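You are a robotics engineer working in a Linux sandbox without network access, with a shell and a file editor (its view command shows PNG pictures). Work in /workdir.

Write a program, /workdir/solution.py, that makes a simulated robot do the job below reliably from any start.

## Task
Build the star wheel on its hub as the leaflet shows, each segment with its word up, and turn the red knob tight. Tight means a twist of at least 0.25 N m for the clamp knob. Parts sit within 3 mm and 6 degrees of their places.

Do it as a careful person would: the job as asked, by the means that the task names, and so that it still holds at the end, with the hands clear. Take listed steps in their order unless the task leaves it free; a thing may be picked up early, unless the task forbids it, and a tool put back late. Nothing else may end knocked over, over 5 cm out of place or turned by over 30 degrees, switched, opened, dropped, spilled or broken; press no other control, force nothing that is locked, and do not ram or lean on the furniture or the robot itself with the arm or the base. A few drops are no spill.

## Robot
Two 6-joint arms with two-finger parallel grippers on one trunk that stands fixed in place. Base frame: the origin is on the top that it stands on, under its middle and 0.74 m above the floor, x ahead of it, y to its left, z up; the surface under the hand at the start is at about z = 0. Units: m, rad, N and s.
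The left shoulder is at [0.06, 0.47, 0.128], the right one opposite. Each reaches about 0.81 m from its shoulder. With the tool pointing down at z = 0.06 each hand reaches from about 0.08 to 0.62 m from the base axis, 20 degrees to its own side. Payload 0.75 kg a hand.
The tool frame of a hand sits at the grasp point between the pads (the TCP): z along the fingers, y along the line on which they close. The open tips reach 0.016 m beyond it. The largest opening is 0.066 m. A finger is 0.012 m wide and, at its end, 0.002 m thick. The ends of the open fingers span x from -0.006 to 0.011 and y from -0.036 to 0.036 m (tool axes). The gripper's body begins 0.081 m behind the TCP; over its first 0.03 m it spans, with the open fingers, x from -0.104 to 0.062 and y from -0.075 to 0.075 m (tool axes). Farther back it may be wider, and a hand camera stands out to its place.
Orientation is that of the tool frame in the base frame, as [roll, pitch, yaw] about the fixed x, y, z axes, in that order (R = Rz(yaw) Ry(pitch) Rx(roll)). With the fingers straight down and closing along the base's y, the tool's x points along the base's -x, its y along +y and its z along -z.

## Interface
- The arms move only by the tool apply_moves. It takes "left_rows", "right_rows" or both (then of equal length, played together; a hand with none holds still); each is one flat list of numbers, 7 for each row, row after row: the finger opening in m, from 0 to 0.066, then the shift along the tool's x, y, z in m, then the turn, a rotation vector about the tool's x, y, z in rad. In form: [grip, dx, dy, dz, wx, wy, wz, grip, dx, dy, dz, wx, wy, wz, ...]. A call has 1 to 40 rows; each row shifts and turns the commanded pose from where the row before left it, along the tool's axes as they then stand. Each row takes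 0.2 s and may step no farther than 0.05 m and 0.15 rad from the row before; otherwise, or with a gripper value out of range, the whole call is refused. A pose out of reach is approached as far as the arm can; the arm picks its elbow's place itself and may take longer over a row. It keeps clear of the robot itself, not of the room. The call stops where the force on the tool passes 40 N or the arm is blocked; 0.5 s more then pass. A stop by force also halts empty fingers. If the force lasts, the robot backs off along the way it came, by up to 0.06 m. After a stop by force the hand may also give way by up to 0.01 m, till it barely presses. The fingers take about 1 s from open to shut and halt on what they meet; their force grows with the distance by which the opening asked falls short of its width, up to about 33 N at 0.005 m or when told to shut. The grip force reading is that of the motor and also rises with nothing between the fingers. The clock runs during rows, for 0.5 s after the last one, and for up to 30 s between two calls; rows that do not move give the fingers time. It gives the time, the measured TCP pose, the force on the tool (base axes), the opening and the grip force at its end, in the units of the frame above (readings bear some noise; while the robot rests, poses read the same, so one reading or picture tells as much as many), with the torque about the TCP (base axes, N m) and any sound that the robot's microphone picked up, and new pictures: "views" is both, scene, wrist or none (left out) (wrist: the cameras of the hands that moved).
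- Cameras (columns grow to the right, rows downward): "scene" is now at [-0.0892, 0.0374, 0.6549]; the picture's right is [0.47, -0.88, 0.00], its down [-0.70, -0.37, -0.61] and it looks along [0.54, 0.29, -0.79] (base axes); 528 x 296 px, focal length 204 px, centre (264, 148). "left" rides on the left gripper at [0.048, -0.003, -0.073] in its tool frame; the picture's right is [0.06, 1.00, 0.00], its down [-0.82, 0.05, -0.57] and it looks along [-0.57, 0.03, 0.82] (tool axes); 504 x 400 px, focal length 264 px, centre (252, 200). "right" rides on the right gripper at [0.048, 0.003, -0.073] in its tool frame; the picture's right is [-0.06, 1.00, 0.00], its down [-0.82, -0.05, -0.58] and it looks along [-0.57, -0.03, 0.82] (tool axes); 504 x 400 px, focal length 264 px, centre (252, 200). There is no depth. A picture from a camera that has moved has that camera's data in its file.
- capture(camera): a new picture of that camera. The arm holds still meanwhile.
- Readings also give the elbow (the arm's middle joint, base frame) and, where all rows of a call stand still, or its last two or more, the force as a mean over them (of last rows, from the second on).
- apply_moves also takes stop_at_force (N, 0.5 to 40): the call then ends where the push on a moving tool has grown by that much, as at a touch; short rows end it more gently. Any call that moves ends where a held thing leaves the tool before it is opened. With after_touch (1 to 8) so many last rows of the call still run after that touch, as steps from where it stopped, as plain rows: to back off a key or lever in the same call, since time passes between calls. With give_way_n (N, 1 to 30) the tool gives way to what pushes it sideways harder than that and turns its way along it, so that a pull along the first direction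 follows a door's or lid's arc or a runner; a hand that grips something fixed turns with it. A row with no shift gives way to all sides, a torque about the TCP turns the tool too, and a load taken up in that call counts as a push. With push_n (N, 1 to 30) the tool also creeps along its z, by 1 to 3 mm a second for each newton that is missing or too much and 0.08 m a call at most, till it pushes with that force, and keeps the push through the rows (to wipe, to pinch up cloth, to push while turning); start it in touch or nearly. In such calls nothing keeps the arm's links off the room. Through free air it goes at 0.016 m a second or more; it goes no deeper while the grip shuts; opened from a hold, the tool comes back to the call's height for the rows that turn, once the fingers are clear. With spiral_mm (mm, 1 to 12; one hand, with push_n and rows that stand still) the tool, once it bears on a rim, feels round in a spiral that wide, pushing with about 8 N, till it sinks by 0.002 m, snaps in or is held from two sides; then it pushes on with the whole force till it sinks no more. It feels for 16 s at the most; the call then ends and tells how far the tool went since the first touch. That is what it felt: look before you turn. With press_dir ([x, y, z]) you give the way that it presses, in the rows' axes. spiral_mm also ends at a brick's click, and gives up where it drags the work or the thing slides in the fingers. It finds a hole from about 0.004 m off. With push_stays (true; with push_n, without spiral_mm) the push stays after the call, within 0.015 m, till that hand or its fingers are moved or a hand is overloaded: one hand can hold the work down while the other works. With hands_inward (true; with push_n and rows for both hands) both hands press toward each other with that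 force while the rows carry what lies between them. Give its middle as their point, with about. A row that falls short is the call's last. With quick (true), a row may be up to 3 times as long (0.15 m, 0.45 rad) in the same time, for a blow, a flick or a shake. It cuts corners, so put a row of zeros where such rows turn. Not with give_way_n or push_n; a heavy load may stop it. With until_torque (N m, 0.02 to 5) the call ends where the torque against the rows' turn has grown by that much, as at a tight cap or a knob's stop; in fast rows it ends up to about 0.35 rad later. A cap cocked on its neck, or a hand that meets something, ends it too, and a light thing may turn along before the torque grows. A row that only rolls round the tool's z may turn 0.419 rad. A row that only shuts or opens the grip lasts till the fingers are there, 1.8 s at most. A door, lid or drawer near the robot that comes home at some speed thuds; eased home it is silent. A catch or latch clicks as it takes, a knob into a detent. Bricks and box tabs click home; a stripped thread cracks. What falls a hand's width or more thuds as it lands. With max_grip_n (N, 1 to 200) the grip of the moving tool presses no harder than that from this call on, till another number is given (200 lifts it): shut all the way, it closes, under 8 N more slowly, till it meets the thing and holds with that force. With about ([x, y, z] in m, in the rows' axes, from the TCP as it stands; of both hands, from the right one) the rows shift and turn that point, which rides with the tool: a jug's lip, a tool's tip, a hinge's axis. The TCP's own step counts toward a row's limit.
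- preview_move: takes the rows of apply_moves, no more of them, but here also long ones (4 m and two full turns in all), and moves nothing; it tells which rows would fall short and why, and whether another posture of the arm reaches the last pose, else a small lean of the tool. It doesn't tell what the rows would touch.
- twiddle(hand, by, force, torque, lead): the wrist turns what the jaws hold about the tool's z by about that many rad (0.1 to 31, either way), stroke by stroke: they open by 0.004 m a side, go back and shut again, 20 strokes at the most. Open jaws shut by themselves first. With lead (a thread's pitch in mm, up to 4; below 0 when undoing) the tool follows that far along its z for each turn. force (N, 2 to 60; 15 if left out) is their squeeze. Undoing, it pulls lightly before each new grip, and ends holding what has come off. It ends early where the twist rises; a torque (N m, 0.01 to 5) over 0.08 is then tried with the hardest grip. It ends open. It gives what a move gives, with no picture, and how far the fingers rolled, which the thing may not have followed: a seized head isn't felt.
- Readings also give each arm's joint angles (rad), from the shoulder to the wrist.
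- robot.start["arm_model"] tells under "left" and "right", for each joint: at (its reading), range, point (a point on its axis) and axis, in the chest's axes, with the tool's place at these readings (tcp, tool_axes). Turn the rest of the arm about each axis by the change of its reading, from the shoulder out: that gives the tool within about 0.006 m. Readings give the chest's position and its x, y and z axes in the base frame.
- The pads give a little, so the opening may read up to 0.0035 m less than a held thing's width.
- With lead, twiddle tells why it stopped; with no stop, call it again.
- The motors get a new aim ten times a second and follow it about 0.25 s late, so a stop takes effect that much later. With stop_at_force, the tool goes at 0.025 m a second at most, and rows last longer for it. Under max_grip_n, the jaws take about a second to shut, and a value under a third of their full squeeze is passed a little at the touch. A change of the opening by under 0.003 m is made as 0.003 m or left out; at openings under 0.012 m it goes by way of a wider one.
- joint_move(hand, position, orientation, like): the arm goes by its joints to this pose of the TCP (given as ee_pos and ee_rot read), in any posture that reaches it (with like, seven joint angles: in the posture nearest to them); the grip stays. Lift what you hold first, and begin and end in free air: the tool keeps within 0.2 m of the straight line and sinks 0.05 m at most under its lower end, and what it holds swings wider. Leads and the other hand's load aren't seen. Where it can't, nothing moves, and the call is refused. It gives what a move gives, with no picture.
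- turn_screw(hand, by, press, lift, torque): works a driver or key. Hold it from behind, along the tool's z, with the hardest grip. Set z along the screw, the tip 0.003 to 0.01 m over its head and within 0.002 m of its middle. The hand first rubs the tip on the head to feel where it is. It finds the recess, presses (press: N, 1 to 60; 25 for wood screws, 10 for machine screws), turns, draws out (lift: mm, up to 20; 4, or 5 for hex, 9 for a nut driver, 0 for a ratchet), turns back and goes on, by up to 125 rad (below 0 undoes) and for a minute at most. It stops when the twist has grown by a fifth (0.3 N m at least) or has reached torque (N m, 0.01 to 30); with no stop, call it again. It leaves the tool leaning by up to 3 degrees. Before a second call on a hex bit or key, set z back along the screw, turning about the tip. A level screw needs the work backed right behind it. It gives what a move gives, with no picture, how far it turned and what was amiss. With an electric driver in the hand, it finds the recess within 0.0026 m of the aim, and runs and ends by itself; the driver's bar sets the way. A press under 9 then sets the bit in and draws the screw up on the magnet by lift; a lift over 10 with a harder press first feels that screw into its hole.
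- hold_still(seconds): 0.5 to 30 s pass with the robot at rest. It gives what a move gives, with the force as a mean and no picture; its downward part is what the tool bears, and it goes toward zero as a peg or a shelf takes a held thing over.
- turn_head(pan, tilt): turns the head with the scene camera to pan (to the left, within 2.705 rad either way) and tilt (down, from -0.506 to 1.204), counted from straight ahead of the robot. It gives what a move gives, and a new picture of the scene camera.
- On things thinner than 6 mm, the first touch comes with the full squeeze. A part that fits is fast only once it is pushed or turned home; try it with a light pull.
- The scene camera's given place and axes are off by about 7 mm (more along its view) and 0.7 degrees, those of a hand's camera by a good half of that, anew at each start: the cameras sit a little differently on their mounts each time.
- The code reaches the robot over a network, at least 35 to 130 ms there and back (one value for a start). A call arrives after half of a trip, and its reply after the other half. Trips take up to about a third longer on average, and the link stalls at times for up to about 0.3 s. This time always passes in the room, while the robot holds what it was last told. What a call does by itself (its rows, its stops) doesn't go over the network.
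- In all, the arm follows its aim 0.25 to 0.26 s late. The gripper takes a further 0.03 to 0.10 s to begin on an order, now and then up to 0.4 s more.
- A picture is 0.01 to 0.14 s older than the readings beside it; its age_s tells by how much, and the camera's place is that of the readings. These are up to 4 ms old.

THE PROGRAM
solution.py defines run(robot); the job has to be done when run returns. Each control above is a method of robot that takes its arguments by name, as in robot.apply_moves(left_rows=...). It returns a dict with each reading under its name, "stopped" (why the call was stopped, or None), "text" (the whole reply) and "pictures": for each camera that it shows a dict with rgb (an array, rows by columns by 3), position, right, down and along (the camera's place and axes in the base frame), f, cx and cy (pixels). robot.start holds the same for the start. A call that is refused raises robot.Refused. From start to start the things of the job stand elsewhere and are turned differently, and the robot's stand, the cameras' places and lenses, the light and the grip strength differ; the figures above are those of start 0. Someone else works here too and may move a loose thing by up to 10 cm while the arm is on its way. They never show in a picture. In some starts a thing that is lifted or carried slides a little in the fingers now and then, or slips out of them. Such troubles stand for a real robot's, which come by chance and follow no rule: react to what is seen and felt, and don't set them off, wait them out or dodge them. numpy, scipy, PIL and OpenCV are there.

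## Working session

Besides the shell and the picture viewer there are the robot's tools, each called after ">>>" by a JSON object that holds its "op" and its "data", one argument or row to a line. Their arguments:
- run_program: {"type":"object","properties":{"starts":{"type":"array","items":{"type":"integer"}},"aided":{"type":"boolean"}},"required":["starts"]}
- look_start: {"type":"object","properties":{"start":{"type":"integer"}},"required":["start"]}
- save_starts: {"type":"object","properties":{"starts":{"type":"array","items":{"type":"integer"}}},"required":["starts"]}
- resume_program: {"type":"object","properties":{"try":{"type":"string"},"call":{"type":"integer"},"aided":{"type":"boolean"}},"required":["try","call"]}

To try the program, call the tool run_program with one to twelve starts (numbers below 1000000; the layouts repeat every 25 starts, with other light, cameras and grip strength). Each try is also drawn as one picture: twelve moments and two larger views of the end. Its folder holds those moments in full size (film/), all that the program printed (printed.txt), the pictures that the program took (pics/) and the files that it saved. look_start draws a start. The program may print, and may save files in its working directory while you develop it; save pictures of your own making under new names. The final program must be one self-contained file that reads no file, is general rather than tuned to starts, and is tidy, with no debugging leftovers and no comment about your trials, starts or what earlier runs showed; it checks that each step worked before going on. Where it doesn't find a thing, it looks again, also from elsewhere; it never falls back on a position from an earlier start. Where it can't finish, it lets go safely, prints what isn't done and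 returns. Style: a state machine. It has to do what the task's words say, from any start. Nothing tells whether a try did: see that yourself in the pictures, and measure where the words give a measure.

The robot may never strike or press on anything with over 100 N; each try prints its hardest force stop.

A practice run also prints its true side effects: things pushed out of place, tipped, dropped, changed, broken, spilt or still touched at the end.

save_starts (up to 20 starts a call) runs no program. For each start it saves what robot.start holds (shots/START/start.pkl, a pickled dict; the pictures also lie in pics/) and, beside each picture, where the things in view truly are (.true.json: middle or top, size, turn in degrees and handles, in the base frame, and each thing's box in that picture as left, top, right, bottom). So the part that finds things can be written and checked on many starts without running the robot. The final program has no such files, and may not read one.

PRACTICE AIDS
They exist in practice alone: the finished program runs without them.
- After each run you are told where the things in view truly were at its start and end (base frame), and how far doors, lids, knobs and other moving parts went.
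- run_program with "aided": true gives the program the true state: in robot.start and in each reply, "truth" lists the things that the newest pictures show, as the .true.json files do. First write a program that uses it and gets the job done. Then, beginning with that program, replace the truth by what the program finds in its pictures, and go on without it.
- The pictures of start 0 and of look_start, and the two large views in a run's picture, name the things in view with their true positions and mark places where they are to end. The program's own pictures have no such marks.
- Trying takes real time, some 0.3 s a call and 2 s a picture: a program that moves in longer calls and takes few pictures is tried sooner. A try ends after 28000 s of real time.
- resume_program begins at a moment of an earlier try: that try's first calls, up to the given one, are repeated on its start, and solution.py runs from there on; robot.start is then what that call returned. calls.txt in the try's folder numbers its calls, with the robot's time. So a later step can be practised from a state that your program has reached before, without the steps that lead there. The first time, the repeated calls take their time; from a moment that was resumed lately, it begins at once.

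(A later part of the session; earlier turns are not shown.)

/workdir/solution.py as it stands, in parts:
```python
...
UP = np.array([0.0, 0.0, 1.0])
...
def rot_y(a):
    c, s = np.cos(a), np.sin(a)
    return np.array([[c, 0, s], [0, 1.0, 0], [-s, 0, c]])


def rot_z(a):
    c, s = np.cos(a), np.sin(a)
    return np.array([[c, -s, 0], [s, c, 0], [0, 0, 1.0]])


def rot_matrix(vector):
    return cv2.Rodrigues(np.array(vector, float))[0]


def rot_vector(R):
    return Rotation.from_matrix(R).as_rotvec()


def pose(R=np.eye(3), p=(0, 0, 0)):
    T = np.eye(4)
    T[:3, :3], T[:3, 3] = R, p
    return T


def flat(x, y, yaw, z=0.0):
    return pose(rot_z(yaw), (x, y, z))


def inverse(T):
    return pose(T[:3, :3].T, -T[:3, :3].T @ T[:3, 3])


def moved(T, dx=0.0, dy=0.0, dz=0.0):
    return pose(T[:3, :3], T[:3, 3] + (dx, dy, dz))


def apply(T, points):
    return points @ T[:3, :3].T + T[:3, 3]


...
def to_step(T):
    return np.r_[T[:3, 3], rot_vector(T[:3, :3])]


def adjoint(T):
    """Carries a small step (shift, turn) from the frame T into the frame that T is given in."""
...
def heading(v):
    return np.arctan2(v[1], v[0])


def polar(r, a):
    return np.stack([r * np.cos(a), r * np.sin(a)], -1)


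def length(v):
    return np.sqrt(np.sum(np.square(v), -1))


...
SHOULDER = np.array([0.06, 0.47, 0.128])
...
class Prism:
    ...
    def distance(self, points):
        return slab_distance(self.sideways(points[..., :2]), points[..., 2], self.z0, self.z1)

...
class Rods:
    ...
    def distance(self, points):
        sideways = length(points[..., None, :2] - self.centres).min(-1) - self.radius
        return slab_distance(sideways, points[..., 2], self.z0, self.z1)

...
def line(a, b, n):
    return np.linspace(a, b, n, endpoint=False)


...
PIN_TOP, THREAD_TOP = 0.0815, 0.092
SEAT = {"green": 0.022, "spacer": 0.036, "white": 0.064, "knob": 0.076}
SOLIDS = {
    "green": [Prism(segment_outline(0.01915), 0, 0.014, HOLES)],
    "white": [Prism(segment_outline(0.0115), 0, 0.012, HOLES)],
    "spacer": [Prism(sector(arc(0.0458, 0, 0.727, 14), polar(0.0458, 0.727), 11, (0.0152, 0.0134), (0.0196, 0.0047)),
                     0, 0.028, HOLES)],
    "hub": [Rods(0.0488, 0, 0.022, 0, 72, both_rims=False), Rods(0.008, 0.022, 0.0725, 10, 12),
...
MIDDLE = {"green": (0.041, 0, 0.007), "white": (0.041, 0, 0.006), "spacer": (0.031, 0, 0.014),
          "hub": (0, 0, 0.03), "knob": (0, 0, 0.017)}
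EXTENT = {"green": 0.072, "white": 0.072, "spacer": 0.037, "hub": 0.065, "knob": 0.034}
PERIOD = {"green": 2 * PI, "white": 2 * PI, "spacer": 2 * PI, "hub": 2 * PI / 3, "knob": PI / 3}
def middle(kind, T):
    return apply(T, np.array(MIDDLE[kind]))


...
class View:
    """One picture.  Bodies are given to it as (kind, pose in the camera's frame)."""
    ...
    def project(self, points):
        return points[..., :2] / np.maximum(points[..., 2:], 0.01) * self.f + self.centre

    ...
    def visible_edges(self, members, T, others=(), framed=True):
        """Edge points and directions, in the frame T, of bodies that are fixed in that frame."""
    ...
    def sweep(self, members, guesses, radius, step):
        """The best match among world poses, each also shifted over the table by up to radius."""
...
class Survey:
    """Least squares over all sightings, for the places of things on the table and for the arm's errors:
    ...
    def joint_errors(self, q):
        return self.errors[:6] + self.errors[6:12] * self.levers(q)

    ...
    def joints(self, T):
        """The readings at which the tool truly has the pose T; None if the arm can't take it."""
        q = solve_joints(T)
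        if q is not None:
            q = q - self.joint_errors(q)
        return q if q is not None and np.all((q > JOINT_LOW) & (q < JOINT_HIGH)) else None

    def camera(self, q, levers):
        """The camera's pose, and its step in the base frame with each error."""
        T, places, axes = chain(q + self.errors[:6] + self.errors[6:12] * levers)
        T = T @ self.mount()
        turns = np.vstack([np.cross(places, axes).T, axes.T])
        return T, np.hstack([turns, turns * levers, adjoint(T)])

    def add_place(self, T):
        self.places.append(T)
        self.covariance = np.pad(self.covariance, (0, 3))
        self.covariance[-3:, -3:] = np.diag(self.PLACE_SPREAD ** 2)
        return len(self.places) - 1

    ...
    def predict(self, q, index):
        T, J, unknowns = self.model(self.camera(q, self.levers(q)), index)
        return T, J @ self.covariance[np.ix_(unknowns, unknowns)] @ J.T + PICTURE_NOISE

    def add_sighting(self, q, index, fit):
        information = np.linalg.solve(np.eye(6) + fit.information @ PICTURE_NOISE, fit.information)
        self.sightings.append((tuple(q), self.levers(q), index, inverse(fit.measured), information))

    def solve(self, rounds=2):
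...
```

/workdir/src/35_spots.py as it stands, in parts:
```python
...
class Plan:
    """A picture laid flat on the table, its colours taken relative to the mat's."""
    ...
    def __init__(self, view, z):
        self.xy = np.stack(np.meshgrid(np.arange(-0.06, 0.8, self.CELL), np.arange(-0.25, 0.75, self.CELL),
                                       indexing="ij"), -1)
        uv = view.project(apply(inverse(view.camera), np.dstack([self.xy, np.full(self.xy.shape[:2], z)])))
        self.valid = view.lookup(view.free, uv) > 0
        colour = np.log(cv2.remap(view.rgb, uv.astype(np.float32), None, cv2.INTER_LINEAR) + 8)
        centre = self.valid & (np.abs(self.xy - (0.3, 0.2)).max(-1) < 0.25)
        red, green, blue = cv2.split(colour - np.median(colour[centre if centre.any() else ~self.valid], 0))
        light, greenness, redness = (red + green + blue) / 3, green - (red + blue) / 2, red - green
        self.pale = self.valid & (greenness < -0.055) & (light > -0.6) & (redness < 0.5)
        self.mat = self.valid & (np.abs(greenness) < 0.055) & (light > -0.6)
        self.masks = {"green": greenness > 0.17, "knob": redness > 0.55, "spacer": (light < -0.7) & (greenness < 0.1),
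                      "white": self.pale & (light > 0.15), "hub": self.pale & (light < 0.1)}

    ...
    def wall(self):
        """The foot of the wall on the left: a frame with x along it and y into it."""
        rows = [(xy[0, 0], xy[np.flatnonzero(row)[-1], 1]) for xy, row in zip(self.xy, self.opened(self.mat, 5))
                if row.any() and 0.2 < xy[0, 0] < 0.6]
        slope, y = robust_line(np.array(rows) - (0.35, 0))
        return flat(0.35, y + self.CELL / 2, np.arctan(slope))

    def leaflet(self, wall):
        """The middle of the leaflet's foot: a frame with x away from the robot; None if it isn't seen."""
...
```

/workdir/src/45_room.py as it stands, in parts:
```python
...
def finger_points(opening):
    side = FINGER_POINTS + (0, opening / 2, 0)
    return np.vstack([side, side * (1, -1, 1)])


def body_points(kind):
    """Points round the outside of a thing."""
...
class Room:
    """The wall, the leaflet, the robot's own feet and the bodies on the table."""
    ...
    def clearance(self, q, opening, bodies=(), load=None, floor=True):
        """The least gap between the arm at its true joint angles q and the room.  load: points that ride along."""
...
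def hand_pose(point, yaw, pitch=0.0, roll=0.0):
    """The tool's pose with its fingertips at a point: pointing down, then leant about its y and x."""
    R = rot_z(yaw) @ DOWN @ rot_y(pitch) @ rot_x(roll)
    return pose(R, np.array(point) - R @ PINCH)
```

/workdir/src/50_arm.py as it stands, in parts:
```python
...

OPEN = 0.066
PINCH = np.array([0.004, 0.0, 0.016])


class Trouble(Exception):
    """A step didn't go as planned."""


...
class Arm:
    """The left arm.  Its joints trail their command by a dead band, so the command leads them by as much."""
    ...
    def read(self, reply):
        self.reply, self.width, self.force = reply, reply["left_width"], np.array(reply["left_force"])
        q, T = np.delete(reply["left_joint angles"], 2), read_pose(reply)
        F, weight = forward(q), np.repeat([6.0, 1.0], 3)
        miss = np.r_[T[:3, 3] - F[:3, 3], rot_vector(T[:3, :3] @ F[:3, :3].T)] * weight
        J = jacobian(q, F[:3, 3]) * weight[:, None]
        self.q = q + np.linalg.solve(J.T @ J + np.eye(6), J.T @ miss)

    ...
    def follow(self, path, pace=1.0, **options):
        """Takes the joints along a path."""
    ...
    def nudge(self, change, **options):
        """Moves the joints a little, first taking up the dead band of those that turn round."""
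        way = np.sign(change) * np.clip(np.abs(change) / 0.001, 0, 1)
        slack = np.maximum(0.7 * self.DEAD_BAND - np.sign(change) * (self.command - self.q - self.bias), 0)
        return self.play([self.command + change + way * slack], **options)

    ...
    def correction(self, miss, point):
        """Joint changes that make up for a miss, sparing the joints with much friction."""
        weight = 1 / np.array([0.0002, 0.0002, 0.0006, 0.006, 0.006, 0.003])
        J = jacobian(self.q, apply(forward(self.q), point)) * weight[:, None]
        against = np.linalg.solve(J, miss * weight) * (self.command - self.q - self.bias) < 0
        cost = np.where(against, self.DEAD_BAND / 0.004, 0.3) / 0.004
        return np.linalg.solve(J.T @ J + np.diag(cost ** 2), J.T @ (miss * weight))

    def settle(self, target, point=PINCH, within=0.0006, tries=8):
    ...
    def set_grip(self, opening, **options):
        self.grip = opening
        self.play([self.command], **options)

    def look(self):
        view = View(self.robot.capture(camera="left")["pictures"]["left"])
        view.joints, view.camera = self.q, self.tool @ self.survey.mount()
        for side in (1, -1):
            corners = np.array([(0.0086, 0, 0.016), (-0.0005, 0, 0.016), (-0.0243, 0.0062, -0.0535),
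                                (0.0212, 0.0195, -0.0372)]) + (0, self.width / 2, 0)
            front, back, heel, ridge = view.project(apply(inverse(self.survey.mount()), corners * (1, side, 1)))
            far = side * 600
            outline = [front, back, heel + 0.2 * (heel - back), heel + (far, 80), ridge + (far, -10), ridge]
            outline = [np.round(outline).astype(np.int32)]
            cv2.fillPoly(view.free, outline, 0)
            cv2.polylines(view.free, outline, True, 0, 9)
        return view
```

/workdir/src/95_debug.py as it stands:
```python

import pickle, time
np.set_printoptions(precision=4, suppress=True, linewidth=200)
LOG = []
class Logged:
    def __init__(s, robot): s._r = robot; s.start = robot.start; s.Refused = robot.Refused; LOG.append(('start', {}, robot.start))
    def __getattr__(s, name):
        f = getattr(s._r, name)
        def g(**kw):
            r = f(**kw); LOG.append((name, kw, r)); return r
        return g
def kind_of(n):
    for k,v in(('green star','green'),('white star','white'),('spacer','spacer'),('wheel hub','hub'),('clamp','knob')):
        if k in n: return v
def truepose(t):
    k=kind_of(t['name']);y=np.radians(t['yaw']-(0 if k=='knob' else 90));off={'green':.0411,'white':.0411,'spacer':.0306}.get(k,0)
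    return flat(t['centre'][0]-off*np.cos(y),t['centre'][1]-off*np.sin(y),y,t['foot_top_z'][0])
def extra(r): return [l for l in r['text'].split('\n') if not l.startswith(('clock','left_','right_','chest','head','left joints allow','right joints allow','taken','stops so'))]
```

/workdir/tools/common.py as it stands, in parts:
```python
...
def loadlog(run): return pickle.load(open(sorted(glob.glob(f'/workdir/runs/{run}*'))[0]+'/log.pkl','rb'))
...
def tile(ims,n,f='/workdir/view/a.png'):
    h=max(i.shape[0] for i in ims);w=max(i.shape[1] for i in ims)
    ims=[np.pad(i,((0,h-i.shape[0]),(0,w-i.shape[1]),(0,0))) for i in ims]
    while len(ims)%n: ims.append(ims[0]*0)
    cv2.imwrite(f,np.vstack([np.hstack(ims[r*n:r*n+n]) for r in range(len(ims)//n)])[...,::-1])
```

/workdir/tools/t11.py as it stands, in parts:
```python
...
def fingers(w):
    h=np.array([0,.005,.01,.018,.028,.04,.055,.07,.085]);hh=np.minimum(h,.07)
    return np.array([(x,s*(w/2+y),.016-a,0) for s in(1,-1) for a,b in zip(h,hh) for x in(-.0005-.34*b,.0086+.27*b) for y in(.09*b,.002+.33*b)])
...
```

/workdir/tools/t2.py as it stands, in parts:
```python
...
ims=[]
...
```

```bash
cd /workdir; python3 - <<'E'
import re
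s=open('src/50_arm.py').read()
s=s.replace('''OPEN = 0.066
PINCH = np.array([0.004, 0.0, 0.016])


class Trouble''','''class Trouble''')
a=s.index('    def look(self):')
s=s[:a]+'''    def look(self):
        view = View(self.robot.capture(camera="left")["pictures"]["left"])
        view.joints, view.camera = self.q, self.tool @ self.survey.mount()
        self.mask_fingers(view)
        return view

    def mask_fingers(self, view):
        corners = np.array([(0.0086, 0, 0.016), (-0.0005, 0, 0.016), (-0.0243, 0.0062, -0.0535),
                            (0.0212, 0.0195, -0.0372)]) + (0, self.width / 2, 0)
        for side in (1, -1):
            front, back, heel, ridge = view.project(apply(inverse(self.survey.mount()), corners * (1, side, 1)))
            outline = [front, back, heel + 0.2 * (heel - back), heel + (side * 600, 80), ridge + (side * 600, -10), ridge]
            outline = [np.round(outline).astype(np.int32)]
            cv2.fillPoly(view.free, outline, 0)
            cv2.polylines(view.free, outline, True, 0, 7)

'''
open('src/50_arm.py','w').write(s)
s=open('src/35_spots.py').read()
s=s.replace('"spacer": (light < -0.7) & (greenness < 0.1)','"spacer": (light < -0.5) & (greenness < 0.1) & (redness < 0.5)')
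open('src/35_spots.py','w').write(s)
E
cat > src/60_bench.py <<'E'

# ---------------------------------------------------------------- what is on the bench

IDENTITY = np.eye(4)
NEEDED = {"hub": 1, "green": 3, "spacer": 3, "white": 3, "knob": 1}
SPOT_HEIGHT = {"hub": 0.025, "green": 0.01, "spacer": 0.018, "white": 0.01, "knob": 0.03}


def spread(shift, turn):
    return np.diag(np.square(np.r_[np.broadcast_to(shift, 3), np.broadcast_to(turn, 3)]))


def slot_pose(slot, z):
    return flat(0, 0, slot * 2 * PI / 3, z)


class Thing:
    """A loose thing.  It is measured once the hand camera has fitted it at its present place."""

    def __init__(self, kind, index):
        self.kind, self.index, self.measured = kind, index, False


class Bench:
    """The loose things, and the parts that sit on the hub."""

    def __init__(self, survey):
        self.survey, self.things, self.seated = survey, [], []

    def of_kind(self, kind):
        return [thing for thing in self.things if thing.kind == kind]

    def place(self, thing):
        return self.survey.places[thing.index]

    def centre(self, thing):
        return middle(thing.kind, self.place(thing))

    def add(self, kind, T):
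        self.things.append(Thing(kind, self.survey.add_place(T)))
        return self.things[-1]

    def renew(self, thing, T=None):
        """Starts a new place for a thing that may have moved."""
        thing.index = self.survey.add_place(self.place(thing) if T is None else T)

    def members(self, thing):
        parts = [(kind, slot_pose(slot, SEAT[kind])) for kind, slot in self.seated] if thing.kind == "hub" else []
        return [(thing.kind, IDENTITY)] + parts

    def bodies(self, skip=None):
        return [(kind, self.place(thing) @ T) for thing in self.things if thing is not skip
                for kind, T in self.members(thing)]

    def visible_share(self, view, members, T, others):
        """How much of some bodies, at the world pose T, a view shows."""
        to_camera = inverse(view.camera)
        shown = view.visible_edges(members, to_camera @ T, [(kind, to_camera @ B) for kind, B in others])[0]
        return len(shown) / max(len(view.visible_edges(members, to_camera @ T, framed=False)[0]), 1)

    def observe(self, view, thing, extra=(), least=0.3):
        """Measures a thing in a hand picture.  True: done.  False: it isn't there.  None: the picture can't tell."""
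        view.camera = self.survey.tool(view.joints) @ self.survey.mount()
        members, others = self.members(thing), self.bodies(thing) + list(extra)
        if length(self.centre(thing) - view.camera[:3, 3]) > 0.36:
            return None
        if self.visible_share(view, members, self.place(thing), others) < (least if thing.measured else 0.7):
            return None
        others = [(kind, inverse(view.camera) @ B) for kind, B in others]
        if thing.measured and self.refit(view, thing, others):
            return True
        old = thing.index
        self.renew(thing, self.hunt(view, thing))
        if self.refit(view, thing, others, 60):
            thing.measured = True
            return True
        thing.index = old
        return False

    def hunt(self, view, thing):
        """The best match near a thing's place, at any turn."""
        members, centre, offset = self.members(thing), self.centre(thing), np.array(MIDDLE[thing.kind]) * (-1, -1, 0)
        period = 2 * PI if len(members) > 1 else PERIOD[thing.kind]
        found = view.sweep(members, [flat(*centre[:2], yaw) @ pose(p=offset) for yaw in np.arange(0, period, PI / 30)],
                           0.036, 0.003)[1]
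        turns = [found @ pose(p=-offset) @ flat(0, 0, a) @ pose(p=offset) for a in np.linspace(-0.08, 0.08, 7)]
        return view.sweep(members, turns, 0.004, 0.001)[1]

    def refit(self, view, thing, others, hits=30):
        guess, doubt = self.survey.predict(view.joints, thing.index)
        known = np.minimum(np.sqrt(np.diag(doubt)), [0.004] * 3 + [0.05] * 3) / np.sqrt(np.diag(doubt))
        loose = doubt * np.outer(known, known) + spread((0.002, 0.002, 0.0005), (0.003, 0.003, 0.04))
        fit = view.fit(self.members(thing), guess, loose, others, 7)
        if fit.share < 0.68 or fit.hits < hits:
            return False
        miss = to_step(inverse(guess) @ fit.measured)
        if miss @ np.linalg.solve(np.eye(6) + fit.information @ doubt, fit.information) @ miss > 30:
            found = view.camera @ fit.T
            self.renew(thing, flat(*found[:2, 3], heading(found[:, 0])))
        self.survey.add_sighting(view.joints, thing.index, fit)
        self.survey.solve()
        return True

E
cat > src/70_hand.py <<'E'

# ---------------------------------------------------------------- going places, looking and gripping

class Grip:
    """A way to take a thing: the tool's pose in the thing's frame, and the jaws' opening before and after."""

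    def __init__(self, tool, width, opening, cost):
        self.tool, self.width, self.opening, self.cost = tool, width, opening, cost


def grips(kind, for_fitting):
    """The grips of a kind of thing, the best first.  Those for fitting leave room for the rest of the wheel."""
    if kind == "spacer":
        pinches = [((0.0325, 0, 0.018), a, 0.027, 0.042, 0) for a in (PI / 2, -PI / 2)]
    elif kind == "knob":
        pinches = [(np.r_[polar(-PINCH[0], a), 0.023], a, 0.038, 0.056, 0) for a in (np.arange(6) + 0.5) * PI / 3]
    elif kind == "hub":
        pinches = [((0, 0, 0.058), a, 0.016, 0.028, 0) for a in np.arange(12) * PI / 6]
    else:
        tooth, opening = (0.033, 0.05) if kind == "green" else (0.05, OPEN)
        wing = 0.016 if kind == "green" else 0.024
        pinches = [((0.0608, 0, z), a, tooth, opening, cost + 0.3 * (a == 0))
                   for a in (PI, 0) for z, cost in ((0.004, 0), (0.007, 0.5))[:1 if for_fitting else 2]]
        pinches += [(rot_z(side * PI / 3) @ (0.0608, -side * (0.001 + wing / 2), z), side * PI / 3 + a, wing, wing + 0.016, cost)
                    for side in (1, -1) for a in (0, PI) for z, cost in ((0.004, 0.3), (0.007, 0.7)) if not for_fitting]
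    pitches = (0, 10, -10, 20, -20) + (() if for_fitting else (30, -30, 40, -40, 50, -50))
    found = []
    for (point, yaw, width, opening, cost), pitch, roll in itertools.product(pinches, np.radians(pitches), (0, 0.1, -0.1, 0.2, -0.2)):
        tool = hand_pose(np.array(point) + 0.003 * abs(np.sin(pitch)) * UP, yaw, pitch, roll)
        tips = apply(tool, finger_points(opening))
        if min(solid.distance(tips).min() for solid in SOLIDS[kind]) > 0.0025:
            found.append(Grip(tool, width, opening, cost + abs(pitch) + 4 * abs(roll)))
    return sorted(found, key=lambda grip: grip.cost)


class Hand:
    """The left hand in the room, with what it holds."""
    AIMS = ((0, -0.47, 0.0), (0, -0.3, 0.05), (0.5, -0.47, 0.15), (-0.5, -0.47, 0.15), (0, 0.1, 0.2), (0, 0.4, 0.3))

    def __init__(self, arm, bench, room):
        self.arm, self.bench, self.room, self.survey = arm, bench, room, arm.survey
        self.kind = self.load = None

    def carried(self, T):
        return [] if self.kind is None else [(self.kind, T @ self.load)]

    def gap(self, q, bodies=None, opening=None, floor=True):
        bodies = self.bench.bodies() if bodies is None else bodies
        load = None if self.kind is None else apply(self.load, body_points(self.kind))
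        return self.room.clearance(q + self.survey.joint_errors(q), opening or self.arm.width, bodies, load, floor)

    def fits(self, T, margin, **options):
        q = self.survey.joints(T)
        return q is not None and self.gap(q, **options) > margin

    def straight(self, start, goal, step=0.015):
        """Joint angles along a straight move of the tool; None if some are out of reach."""
        turn, shift = rot_vector(start[:3, :3].T @ goal[:3, :3]), goal[:3, 3] - start[:3, 3]
        n = int(max(length(shift) / step, length(turn) / 0.1)) + 1
        path = [self.survey.joints(pose(start[:3, :3] @ rot_matrix(t * turn), start[:3, 3] + t * shift))
                for t in np.arange(1, n + 1) / n]
        return None if any(q is None for q in path) else path

    def shift(self, goal, step=0.015, **options):
        """A straight move.  Returns why it stopped short, or None."""
        path = self.straight(self.arm.tool, goal, step)
        if path is None:
            raise Trouble("a place is out of reach")
        return self.arm.follow(path, **options)

    def detours(self, q):
        """Ways out into the open from the joint angles q."""
        T = self.survey.tool(q)
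        lifted = [self.survey.joints(moved(T, dz=dz)) for dz in (0.1, 0.05, 0.02) if T[2, 3] + dz < 0.25]
        lifted = [p for p in lifted if p is not None][:1]
        home = np.array([np.clip(q[0], 0.3, 0.9), -0.15, 1.75, 0, 1.55, q[5]])
        return [[q], [q] + lifted, [q, home], [q] + lifted + [home]]

    def route(self, goal):
        start, bodies = self.arm.q, self.bench.bodies()
        ends = [min(0.02, self.gap(q, bodies) - 0.003) for q in (start, goal)]
        routes = [np.array(a + b[::-1]) for a in self.detours(start) for b in self.detours(goal)]
        for route in sorted(routes, key=lambda r: length(np.diff(r, axis=0) * (2, 2, 2, 1, 1, 0.5)).sum()):
            steps = np.vstack([line(a, b, int(np.abs((b - a) * (2, 2, 2, 1, 1, 0.7)).max() / 0.06) + 1)
                               for a, b in zip(route, route[1:])])
            near = [np.abs(steps - q).max(1) for q in (start, goal)]
            margins = np.minimum(0.02, np.minimum(ends[0] + 0.03 * near[0], ends[1] + 0.03 * near[1]))
            if all(self.gap(q, bodies) > margin for q, margin in zip(steps[1:], margins[1:])):
                return list(route[1:])
        return None

    def go(self, T):
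        goal = self.survey.joints(T)
        route = None if goal is None else self.route(goal)
        if route is None:
            raise Trouble("no free way to a place")
        stop = self.arm.follow(route, 0.7 if self.kind else 1.0)
        if stop:
            raise Trouble(f"a move ended early: {stop}")

    def viewpoint(self, members, T, like, others):
        """A tool pose, turned much like the given one, from which the hand camera sees some bodies well."""
        view, mount = View(self.arm.robot.start["pictures"]["left"]), self.survey.mount()
        self.arm.mask_fingers(view)
        target, nearest = middle(members[0][0], T @ members[0][1]), 0.11 + EXTENT[members[0][0]]
        choices = sorted(itertools.product((0, 0.4, -0.4, 0.9, -0.9, 1.6, -1.6, 2.4, -2.4), (0, 0.25, -0.25, 0.5, -0.5, -0.8),
                                           (0, 0.035, 0.07, 0.11), self.AIMS),
                         key=lambda c: 0.5 * abs(c[0]) + abs(c[1]) + 4 * c[2] + c[3][2])
        best = (np.inf, None)
        for turn, pitch, farther, (u, v, cost) in choices:
            cost += 0.5 * abs(turn) + abs(pitch) + 4 * farther
            if cost > best[0] - 0.1:
                break
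            R = rot_z(turn) @ like[:3, :3] @ rot_y(pitch)
            sight = mount[:3, :3] @ (u, v, 1) / length((u, v, 1))
            tool = pose(R, target - R @ (mount[:3, 3] + sight * (nearest + farther)))
            if self.fits(tool, 0.022):
                view.camera = tool @ mount
                cost += 3 * (1 - self.bench.visible_share(view, members, T, others + self.carried(tool)))
                best = min(best, (cost, tool), key=lambda choice: choice[0])
        if best[1] is None:
            raise Trouble("no place to look from")
        return best[1]

    def look_at(self, thing, like):
        """Goes to look at a thing, and measures it.  Returns whether it was found, and the picture."""
        self.go(self.viewpoint(self.bench.members(thing), self.bench.place(thing), like, self.bench.bodies(thing)))
        view = self.arm.look()
        return self.bench.observe(view, thing, self.carried(self.arm.tool)), view

    def measure_load(self, view):
        """Measures how the held part sits between the fingers.  Returns whether it was seen there."""
        mount, members = self.survey.mount(), [(self.kind, IDENTITY)]
        pinch = pose(p=PINCH)
        doubt = adjoint(inverse(self.load) @ pinch)
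        doubt = doubt @ spread((0.002, 0.001, 0.002), (0.04, 0.06, 0.03)) @ doubt.T
        slips = [(0, 0, 0)] + list(itertools.product((0, 0.005, -0.005), (0, 0.005), (0, 0.15, -0.15, 0.3, -0.3, 0.5, -0.5)))[1:]
        best = None
        for dx, dz, pitch in slips:
            guess = inverse(mount) @ pinch @ pose(rot_y(pitch), (dx, 0, dz)) @ inverse(pinch) @ self.load
            fit = view.fit(members, guess, doubt)
            if best is None or fit.hits * fit.share > best.hits * best.share:
                best = fit
            if best.share > 0.85:
                break
        if best.share < 0.6:
            return False
        self.load = mount @ best.T
        self.last_fit = best
        return True

E
cat > exp/e6.py <<'E'
def note(a,tag):
    r=a.reply;print(f"  {tag} t={r['clock']} tip={apply(a.tool,PINCH).round(4)} F={r['left_force']} Tq={r['left_ft_torque']} w={r['left_width']} gf={r['left_grip_force']}",*extra(r))
def truth(kind,near):
    for n,kw,r in LOG[::-1]:
        c=[t for t in r.get('truth',[]) if kind_of(t['name'])==kind]
        if c:
            t=min(c,key=lambda t:length(np.array(t['centre'])-near));return t['centre'],t['yaw'],t['tilt'],t['foot_top_z']
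def setup(robot):
    S=Survey();a=Arm(robot,S);B=Bench(S)
    v=View(robot.start['pictures']['scene']);P=Plan(v,0);w=P.wall();room=Room(w,P.leaflet(w));H=Hand(a,B,room)
    for t in robot.start['truth']:
        if kind_of(t['name']): B.add(kind_of(t['name']),truepose(t))
    hub=B.of_kind('hub')[0]
    order=sorted(B.things,key=lambda t:(t.kind!='green',-B.centre(t)[1]));n=0
    for t in order+[hub]*3:
        if t.measured and t is not hub: continue
        az=heading(B.centre(t)-SHOULDER)+[0,1.3,-1.3][n%3];n+=1
        ok,view=H.look_at(t,hand_pose((0,0,0),az,[0,.25][n%2]))
        res=[(o.kind,B.observe(view,o)) for o in B.things if o is not t]
        print('look',t.kind,ok,[r for r in res if r[1] is not None],np.sqrt(np.diag(S.covariance)[12:15]).round(4))
    print((S.errors*1000).reshape(3,6).round(1))
    return S,a,B,H,hub
def pick(S,a,B,H,t,G):
    ok,view=H.look_at(t,B.place(t)@G.tool);print('inspect',t.kind,ok,B.centre(t),truth(t.kind,B.centre(t)))
    a.grip=G.opening
    top=SOLIDS[t.kind][-1].z1;up=top-apply(G.tool,PINCH)[2]
    H.go(moved(B.place(t)@G.tool,dz=up+.03));H.shift(moved(B.place(t)@G.tool,dz=up+.006),.008)
    print(' hover',B.observe(a.look(),t,least=.1),B.centre(t))
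    T=B.place(t)@G.tool
    a.settle(moved(T,dz=up+.004),within=.001);H.shift(T,.004);a.settle(T,within=.0012,tries=3);note(a,'down')
    a.set_grip(0.0);note(a,'shut')
    H.kind=t.kind;H.load=inverse(G.tool);B.things.remove(t)
    print(' miss at grip',(a.miss(T,PINCH)*1000).round(1))
    H.shift(moved(a.tool,dz=.05),.01);note(a,'lift')
    ok=H.measure_load(a.look());print(' held',ok,H.last_fit.hits,H.last_fit.share,(to_step(G.tool@H.load)*1000).round(1))
def insert(S,a,B,H,hub,kind,slot):
    def target(z): return B.place(hub)@slot_pose(slot,z)@inverse(H.load)
    ok,view=H.look_at(hub,target(.1));H.measure_load(view);print('hub',ok,B.centre(hub),truth('hub',B.centre(hub)))
    H.go(target(.115));H.shift(target(PIN_TOP+.006),.008)
    old=H.load;view=a.look();H.measure_load(view);print(' held',H.last_fit.hits,round(H.last_fit.share,2),(to_step(inverse(old)@H.load)*1000).round(1))
    pt=apply(H.load,np.array([.032,0,0]));height=lambda:apply(a.tool,pt)[2]
    a.settle(target(PIN_TOP+.003),pt)
    for i in range(25):
        m=a.miss(target(height()-.0013),pt);a.nudge(a.correction(m,pt));print('   z',round(height()*1000,1),(a.miss(target(height()),pt)*1000).round(1),a.force)
        if height()<PIN_TOP-.009: break
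    else: raise Trouble('no entry')
    zs=SEAT[kind]+(.012 if kind=='spacer' else .001)
    while height()>zs+.002:
        z0=height();stop=H.shift(target(max(zs,z0-.018)),.004,stop_at_force=14);note(a,f'slide {height():.4f} {(a.miss(target(height()),pt)*1000).round(1)}')
        if stop or height()>z0-.001: break
    old=H.load;H.measure_load(a.look());print(' held',H.last_fit.hits,round(H.last_fit.share,2),(to_step(inverse(old)@H.load)*1000).round(1))
    a.set_grip(min(OPEN,a.width+(.008 if kind=='spacer' else .014)));note(a,'open');H.kind=None
    H.shift(moved(a.tool,dz=.12-height()),.015);a.grip=OPEN
    B.seated.append((kind,slot));B.renew(hub)
    ok,view=H.look_at(hub,a.tool);print('after',ok,B.centre(hub),truth('hub',B.centre(hub)),truth(kind,middle(kind,B.place(hub)@slot_pose(slot,SEAT[kind]))))
def run(robot):
    robot=Logged(robot)
    try:
        S,a,B,H,hub=setup(robot)
        for kind in('green','spacer','white'):
            for n in range(3):
                t=min(B.of_kind(kind),key=lambda t:length(B.centre(t)-B.centre(hub)))
                free=[s for s in range(3) if (kind,s) not in B.seated]
                for G in grips(kind,True):
                    ok=all(H.fits(moved(B.place(t)@G.tool,dz=z),.005,bodies=B.bodies(t),opening=G.opening,floor=False) for z in(0,.05))
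                    sl=[s for s in free if all(H.fits(B.place(hub)@slot_pose(s,z)@G.tool,.01,bodies=[],opening=G.opening,floor=False) for z in(SEAT[kind],.115))]
                    if ok and sl: break
                print('=====',kind,n,G.cost,sl)
                pick(S,a,B,H,t,G);insert(S,a,B,H,hub,kind,sl[0])
    finally:
        pickle.dump(LOG,open('log.pkl','wb'))
E
cat src/[1-7]*.py src/95_debug.py exp/e6.py > solution.py; python3 -c "
import solution as s
for k in s.NEEDED: print(k,len(s.grips(k,True)),len(s.grips(k,False)),[round(g.cost,2) for g in s.grips(k,True)[:6]])"
```

```text
hub 222 279 [np.float64(0.0), np.float64(0.0), np.float64(0.0), np.float64(0.0), np.float64(0.0), np.float64(0.0)]
green 50 513 [np.float64(0.0), np.float64(0.17), np.float64(0.17), np.float64(0.3), np.float64(0.35), np.float64(0.35)]
spacer 50 105 [np.float64(0.0), np.float64(0.0), np.float64(0.17), np.float64(0.17), np.float64(0.17), np.float64(0.17)]
white 24 388 [np.float64(0.0), np.float64(0.17), np.float64(0.3), np.float64(0.35), np.float64(0.47), np.float64(0.57)]
knob 150 330 [np.float64(0.0), np.float64(0.0), np.float64(0.0), np.float64(0.0), np.float64(0.0), np.float64(0.0)]
```

>>> {"op": "run_program", "data": {
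  "starts": [0],
  "aided": true
}}

```text
start 0: the program crashed; ended at 134 s after 105 calls; force stops 0; side effects: none; picture: runs/009_start0/film.png
truly, at the start (base frame, m): star wheel hub middle [0.367, 0.235, 0.046], turned -53.0 degrees; green star segment middle [0.2, 0.386, 0.007], turned -172.0 degrees; spacer block middle [0.27, 0.095, 0.014], turned 113.0 degrees; white star segment middle [0.241, -0.02, 0.006], turned 11.0 degrees; green star segment middle [0.329, 0.411, 0.007], turned -95.0 degrees; spacer block middle [0.491, 0.273, 0.014], turned 17.0 degrees; white star segment middle [0.379, -0.009, 0.006], turned 100.0 degrees; green star segment middle [0.449, 0.434, 0.007], turned 112.0 degrees; spacer block middle [0.234, 0.19, 0.014], turned -166.0 degrees; white star segment middle [0.503, 0.03, 0.006], turned -89.0 degrees; clamp knob middle [0.498, 0.147, 0.018], turned 88.0 degrees; solenoid coil middle [0.396, -0.268, 0.015], turned -90.0 degrees; valve island leaflet middle [0.666, -0.452, 0.133], turned -90.0 degrees; blue valve middle [0.292, -0.268, 0.013], turned -90.0 degrees; fittings block middle [0.432, -0.698, 0.01], turned -90.0 degrees; pressure gauge middle [0.46, -0.733, 0.039], turned -90.0 degrees
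truly, at the end (base frame, m): star wheel hub middle [0.366, 0.236, 0.046], turned -54.0 degrees; green star segment middle [0.2, 0.386, 0.007], turned -172.0 degrees; spacer block middle [0.27, 0.095, 0.014], turned 113.0 degrees; white star segment middle [0.241, -0.02, 0.006], turned 11.0 degrees; green star segment middle [0.361, 0.277, 0.029], turned -174.0 degrees; spacer block middle [0.491, 0.273, 0.014], turned 17.0 degrees; white star segment middle [0.379, -0.009, 0.006], turned 100.0 degrees; green star segment middle [0.333, 0.211, 0.029], turned -52.0 degrees; spacer block middle [0.234, 0.19, 0.014], turned -166.0 degrees; white star segment middle [0.503, 0.03, 0.006], turned -89.0 degrees; clamp knob middle [0.498, 0.147, 0.018], turned 88.0 degrees; solenoid coil middle [0.396, -0.268, 0.015], turned -90.0 degrees; valve island leaflet middle [0.666, -0.452, 0.133], turned -90.0 degrees; blue valve middle [0.292, -0.268, 0.013], turned -90.0 degrees; fittings block middle [0.432, -0.698, 0.01], turned -90.0 degrees; pressure gauge middle [0.46, -0.733, 0.039], turned -90.0 degrees
 gf=0.0
  shut t=92.6 tip=[0.466  0.4444 0.0037] F=[1.0, 1.1, 2.3] Tq=[-0.07, -0.01, -0.04] w=0.0349 gf=32.7
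 miss at grip [ 0.4  0.2  0.3  1.3  2.9 -0.8]
  lift t=94.4 tip=[0.4652 0.4437 0.0531] F=[0.2, 0.8, -2.7] Tq=[0.03, -0.06, -0.02] w=0.0349 gf=33.0
 held True 80 0.975609756097561 [-1.6 -0.1 -0.  -0.5 -5.5  3.5]
hub True [0.3672 0.2387 0.03  ] ([0.367, 0.236, 0.046], -53.0, 0, [0.0, 0.092])
 held 77 0.92 [  0.7   0.4  -1.7   6.6 -18.6  -7.6]
   z 85.3 [-0.3  0.3  0.   0.7  5.2  2.4] [-2.2  1.6  0.1]
   z 84.2 [ 0.3  0.8  0.  -0.1  0.8  2. ] [-0.3  1.9 -0.1]
   z 82.8 [-0.3 -0.5  0.  -1.8 -4.5 -4.1] [-0.5  0.2  0.4]
   z 80.0 [ 0.2 -0.9  0.  -2.2 -5.  -3.8] [-0.2 -1.   1.2]
   z 78.2 [-0.1 -0.6  0.  -6.  -3.1  0.3] [-0.5  0.2  0. ]
   z 76.1 [ 0.  -0.5  0.  -4.3 -1.9  3.6] [ 0.1 -0.8  0.9]
   z 73.9 [ 0.3  0.4  0.   1.  -1.   4. ] [ 1.8 -0.6  1.6]
   z 73.4 [-0.3 -0.1  0.   2.9  0.5  1. ] [ 0.2 -0.7  0.8]
   z 71.7 [-0.7  0.4  0.   3.6  0.9  1.1] [-0.3 -0.5  0.5]
  slide 0.0540 [ 0.9 -1.2  0.   6.1  7.   2.1] t=120.6 tip=[0.3172 0.2025 0.058 ] F=[1.0, -1.1, 1.3] Tq=[-0.03, 0.02, -0.04] w=0.0336 gf=33.0
  slide 0.0346 [ 0.6 -0.5  0.  -3.8 -3.4  3.1] t=122.2 tip=[0.3175 0.2018 0.0387] F=[0.3, 0.4, 1.1] Tq=[0.07, 0.06, -0.01] w=0.0336 gf=33.0
  slide 0.0230 [ 0.2 -0.7  0.  -5.5 -1.9 -4. ] t=123.3 tip=[0.318  0.2018 0.0271] F=[0.2, -1.2, 0.9] Tq=[-0.02, 0.09, -0.02] w=0.0336 gf=33.2
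 held 61 0.73 [ 0.  -0.  -0.4 -2.1 -9.2  0.5]
  open t=124.7 tip=[0.3175 0.2019 0.0257] F=[-1.4, 0.4, 1.3] Tq=[0.04, -0.04, 0.05] w=0.0476 gf=0.2
after True [0.3666 0.2393 0.03  ] ([0.366, 0.236, 0.046], -54.0, 0, [0.0, 0.092]) ([0.333, 0.211, 0.029], -52.0, 0, [0.022, 0.036])
===== green 2 0.17453292519943295 [2]
inspect green True [0.1993 0.3878 0.007 ] ([0.2, 0.386, 0.007], -172.0, 0, [0.0, 0.014])
Traceback (most recent call last):
  File "solution.py", line 1116, in run
    pick(S,a,B,H,t,G);insert(S,a,B,H,hub,kind,sl[0])
    ~~~~^^^^^^^^^^^^^
  File "solution.py", line 1074, in pick
    H.go(moved(B.place(t)@G.tool,dz=up+.03));H.shift(moved(B.place(t)@G.tool,dz=up+.006),.008)
    ~~~~^^^^^^^^^^^^^^^^^^^^^^^^^^^^^^^^^^^^
  File "solution.py", line 977, in go
    raise Trouble(f"a move ended early: {stop}")
<run_path>.Trouble: a move ended early: out of reach
```

```bash
cd /workdir; cat $(ls -d runs/* | tail -1)/printed.txt | head -150
```

```text
look green True [] [0.003  0.003  0.0029]
look green True [('green', True)] [0.0016 0.0021 0.0027]
look green True [('green', True), ('spacer', True)] [0.0012 0.0012 0.002 ]
look spacer True [] [0.0012 0.0012 0.002 ]
look hub True [('spacer', True), ('green', True)] [0.0007 0.0008 0.0011]
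look knob True [('white', True), ('white', True)] [0.0006 0.0007 0.0011]
look spacer True [('white', True)] [0.0005 0.0006 0.001 ]
look white True [('white', True)] [0.0005 0.0006 0.0009]
look hub True [('spacer', True), ('white', True), ('spacer', True), ('white', True), ('knob', False)] [0.0004 0.0004 0.0007]
look hub True [('spacer', True), ('white', True), ('knob', True)] [0.0004 0.0004 0.0006]
look hub True [('spacer', True), ('green', True)] [0.0004 0.0003 0.0006]
[[  0.    1.1  -8.  -19.4  14.2   6. ]
 [  0.    5.7   5.4   9.2  23.8   0. ]
 [ -1.6   3.3  -0.3  -2.2  -5.   -3.5]]
===== green 0 0.0 [0, 1]
inspect green True [0.3286 0.4133 0.007 ] ([0.329, 0.411, 0.007], -95.0, 0, [0.0, 0.014])
 hover True [0.3286 0.4133 0.007 ]
  down t=49.2 tip=[0.3082 0.414  0.0041] F=[0.1, 0.3, 1.6] Tq=[0.06, 0.02, 0.03] w=0.05 gf=0.0
  shut t=50.6 tip=[0.308  0.4144 0.0035] F=[-0.3, 1.0, 2.4] Tq=[-0.01, -0.17, -0.01] w=0.0349 gf=33.2
 miss at grip [ 0.9  0.4  0.5 -4.  -0.7 -4.6]
  lift t=52.3 tip=[0.3071 0.4137 0.0543] F=[0.0, 1.2, -2.6] Tq=[-0.01, -0.08, -0.04] w=0.0349 gf=32.7
 held True 80 0.9876543209876543 [-1.8  0.   0.5  2.9 -1.3  2.6]
hub True [0.3672 0.2382 0.03  ] ([0.367, 0.235, 0.046], -53.0, 0, [0.0, 0.092])
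 held 76 0.94 [ 0.2 -0.   0.  -1.7 -3.   1.5]
   z 85.1 [-0.2  0.6 -0.   1.5  3.1  1.2] [-0.7  1.5 -1.2]
   z 85.2 [-0.   0.1  0.  -1.1  2.8  1.3] [ 0.1  0.8 -0.5]
   z 83.9 [-0.6  0.3 -0.  -0.6  2.7 -0.1] [-0.7 -0.2 -0.4]
   z 81.3 [ 1.2 -0.3  0.  -1.3 -0.8 -0.1] [ 0.9 -0.3  0.2]
   z 79.7 [-0.4 -0.6  0.  -0.5  0.7 -2.9] [-0.5  0.9 -0.5]
   z 79.6 [-0.9  0.3  0.   1.9  4.3 -0.4] [-0.6  1.1  2.1]
   z 77.3 [ 0.2  0.5  0.  -1.8 -3.8  2.2] [ 0.   1.2 -0.6]
   z 75.2 [ 0.8 -0.3  0.  -4.2 -5.2 -1. ] [ 0.  -1.3  0.7]
   z 74.5 [ 0.5 -0.3  0.  -3.6 -4.2 -0.7] [0.1 0.2 0.4]
   z 71.7 [ 0.7 -0.4  0.  -3.1 -3.2 -0.7] [ 1.  -0.5  1. ]
  slide 0.0543 [-0.1 -0.3  0.  -2.9  0.4 -0.4] t=76.0 tip=[0.3595 0.3004 0.0573] F=[0.1, -1.6, 0.8] Tq=[0.03, 0.07, -0.01] w=0.0347 gf=33.1
  slide 0.0367 [-0.2  0.2  0.   3.4  7.6  1.8] t=77.6 tip=[0.3596 0.3    0.0394] F=[0.6, -0.9, 0.6] Tq=[0.06, 0.06, 0.03] w=0.0347 gf=33.4
  slide 0.0231 [ 0.6 -0.6 -0.   1.7 -2.3 -2. ] t=79.0 tip=[0.3587 0.3007 0.026 ] F=[-0.6, -0.9, 0.1] Tq=[0.01, 0.02, -0.03] w=0.0347 gf=33.1
 held 63 0.78 [ 0.1 -0.2 -0.1 -4.3 -1.2  0.7]
  open t=80.3 tip=[0.359  0.301  0.0258] F=[0.2, -0.8, 1.3] Tq=[-0.02, 0.06, 0.04] w=0.0487 gf=0.0
after True [0.3668 0.2389 0.03  ] ([0.367, 0.236, 0.046], -53.0, 0, [0.0, 0.092]) ([0.361, 0.277, 0.029], -173.0, 0, [0.022, 0.036])
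===== green 1 0.0 [1]
inspect green True [0.4481 0.4372 0.007 ] ([0.449, 0.434, 0.007], 112.0, 0, [0.0, 0.014])
 hover True [0.448  0.4372 0.007 ]
  down t=91.6 tip=[0.4669 0.4445 0.0046] F=[1.3, -0.4, 1.3] Tq=[-0.01, 0.05, -0.04] w=0.0497 gf=0.0
  shut t=92.6 tip=[0.466  0.4444 0.0037] F=[1.0, 1.1, 2.3] Tq=[-0.07, -0.01, -0.04] w=0.0349 gf=32.7
 miss at grip [ 0.4  0.2  0.3  1.3  2.9 -0.8]
  lift t=94.4 tip=[0.4652 0.4437 0.0531] F=[0.2, 0.8, -2.7] Tq=[0.03, -0.06, -0.02] w=0.0349 gf=33.0
 held True 80 0.975609756097561 [-1.6 -0.1 -0.  -0.5 -5.5  3.5]
hub True [0.3672 0.2387 0.03  ] ([0.367, 0.236, 0.046], -53.0, 0, [0.0, 0.092])
 held 77 0.92 [  0.7   0.4  -1.7   6.6 -18.6  -7.6]
   z 85.3 [-0.3  0.3  0.   0.7  5.2  2.4] [-2.2  1.6  0.1]
   z 84.2 [ 0.3  0.8  0.  -0.1  0.8  2. ] [-0.3  1.9 -0.1]
   z 82.8 [-0.3 -0.5  0.  -1.8 -4.5 -4.1] [-0.5  0.2  0.4]
   z 80.0 [ 0.2 -0.9  0.  -2.2 -5.  -3.8] [-0.2 -1.   1.2]
   z 78.2 [-0.1 -0.6  0.  -6.  -3.1  0.3] [-0.5  0.2  0. ]
   z 76.1 [ 0.  -0.5  0.  -4.3 -1.9  3.6] [ 0.1 -0.8  0.9]
   z 73.9 [ 0.3  0.4  0.   1.  -1.   4. ] [ 1.8 -0.6  1.6]
   z 73.4 [-0.3 -0.1  0.   2.9  0.5  1. ] [ 0.2 -0.7  0.8]
   z 71.7 [-0.7  0.4  0.   3.6  0.9  1.1] [-0.3 -0.5  0.5]
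  slide 0.0540 [ 0.9 -1.2  0.   6.1  7.   2.1] t=120.6 tip=[0.3172 0.2025 0.058 ] F=[1.0, -1.1, 1.3] Tq=[-0.03, 0.02, -0.04] w=0.0336 gf=33.0
  slide 0.0346 [ 0.6 -0.5  0.  -3.8 -3.4  3.1] t=122.2 tip=[0.3175 0.2018 0.0387] F=[0.3, 0.4, 1.1] Tq=[0.07, 0.06, -0.01] w=0.0336 gf=33.0
  slide 0.0230 [ 0.2 -0.7  0.  -5.5 -1.9 -4. ] t=123.3 tip=[0.318  0.2018 0.0271] F=[0.2, -1.2, 0.9] Tq=[-0.02, 0.09, -0.02] w=0.0336 gf=33.2
 held 61 0.73 [ 0.  -0.  -0.4 -2.1 -9.2  0.5]
  open t=124.7 tip=[0.3175 0.2019 0.0257] F=[-1.4, 0.4, 1.3] Tq=[0.04, -0.04, 0.05] w=0.0476 gf=0.2
after True [0.3666 0.2393 0.03  ] ([0.366, 0.236, 0.046], -54.0, 0, [0.0, 0.092]) ([0.333, 0.211, 0.029], -52.0, 0, [0.022, 0.036])
===== green 2 0.17453292519943295 [2]
inspect green True [0.1993 0.3878 0.007 ] ([0.2, 0.386, 0.007], -172.0, 0, [0.0, 0.014])
Traceback (most recent call last):
  File "solution.py", line 1116, in run
    pick(S,a,B,H,t,G);insert(S,a,B,H,hub,kind,sl[0])
    ~~~~^^^^^^^^^^^^^
  File "solution.py", line 1074, in pick
    H.go(moved(B.place(t)@G.tool,dz=up+.03));H.shift(moved(B.place(t)@G.tool,dz=up+.006),.008)
    ~~~~^^^^^^^^^^^^^^^^^^^^^^^^^^^^^^^^^^^^
  File "solution.py", line 977, in go
    raise Trouble(f"a move ended early: {stop}")
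<run_path>.Trouble: a move ended early: out of reach
```

```bash
cd /workdir; cat > tools/mont.py <<'E'
"usage: mont.py run first last [ncols] : pictures of the log"
from common import *
L=loadlog(sys.argv[1]);P=[(i,c,p) for i,(n,kw,r) in enumerate(L) for c,p in r.get('pictures',{}).items()]
sel=P[int(sys.argv[2]):(int(sys.argv[3]) or None)];ims=[]
for i,c,p in sel:
    im=p['rgb'][:400,:504].copy();cv2.putText(im,f'{i} {c}',(5,18),0,.55,(255,0,255),2);ims.append(im)
tile(ims,int(sys.argv[4]) if len(sys.argv)>4 else 4);print(len(P))
E
python3 tools/mont.py 009 -13 0; python3 - <<'E'
import pickle
L=pickle.load(open('/workdir/runs/009_start0/log.pkl','rb'))
print(L[-1][2]['text']);print(L[-3][2]['text'])
E
```

```text
29
clock: 134.3
left_ee_pos: [0.2025, 0.3934, 0.0666]
left_ee_rot: [3.136, -0.139, 1.733]
left_force: [1.2, -1.7, -0.4]
left_ft_torque: [-0.01, 0.08, 0.09]
left_width: 0.0496
left_grip_force: 0.0
left_joint angles: [0.62, -0.442, 0.0, 2.576, -0.115, 1.105, -0.735]
left_elbow: [0.0001, 0.5129, 0.4252]
left hand out of reach, approached as far as the arm can: row 12 (row 12: the arm would meet the robot's body; short by 0.011 m and 0.017 rad)
right_ee_pos: [0.3948, -0.47, 0.202]
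right_ee_rot: [3.141, -0.019, -3.135]
right_force: [-1.1, 0.6, 0.6]
right_ft_torque: [-0.02, -0.02, 0.0]
right_width: 0.0659
right_grip_force: 0.1
right_joint angles: [0.0, -0.065, 0.0, 1.733, 0.0, 1.492, -0.009]
right_elbow: [0.0998, -0.4701, 0.4311]
left joints allow a turn about the tool's z of: [2.269, -3.665]
chest position: [-0.0001, 0.0, 0.1279]
chest axes: [[1.0, 0.0, 0.0], [0.0, 1.0, 0.0], [0.0, 0.0, 1.0]]
head pan, tilt: [0.487, 0.909]
clock: 131.2
left_ee_pos: [0.2166, 0.3572, 0.1096]
left_ee_rot: [-3.134, -0.143, 2.114]
left_force: [1.5, -1.8, 1.4]
left_ft_torque: [0.0, 0.04, 0.04]
left_width: 0.0657
left_grip_force: 0.0
left_joint angles: [0.668, -0.374, 0.0, 2.363, -0.045, 1.29, -0.344]
left_elbow: [0.018, 0.504, 0.429]
right_ee_pos: [0.3948, -0.47, 0.202]
right_ee_rot: [3.141, -0.019, -3.135]
right_force: [-1.2, 0.9, -0.6]
right_ft_torque: [0.01, -0.02, 0.01]
right_width: 0.0659
right_grip_force: 0.0
right_joint angles: [0.0, -0.065, 0.0, 1.733, 0.0, 1.492, -0.009]
right_elbow: [0.0998, -0.4701, 0.4311]
left joints allow a turn about the tool's z of: [2.618, -3.316]
chest position: [-0.0001, 0.0, 0.1279]
chest axes: [[1.0, 0.0, 0.0], [0.0, 1.0, 0.0], [0.0, 0.0, 1.0]]
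head pan, tilt: [0.487, 0.909]
```

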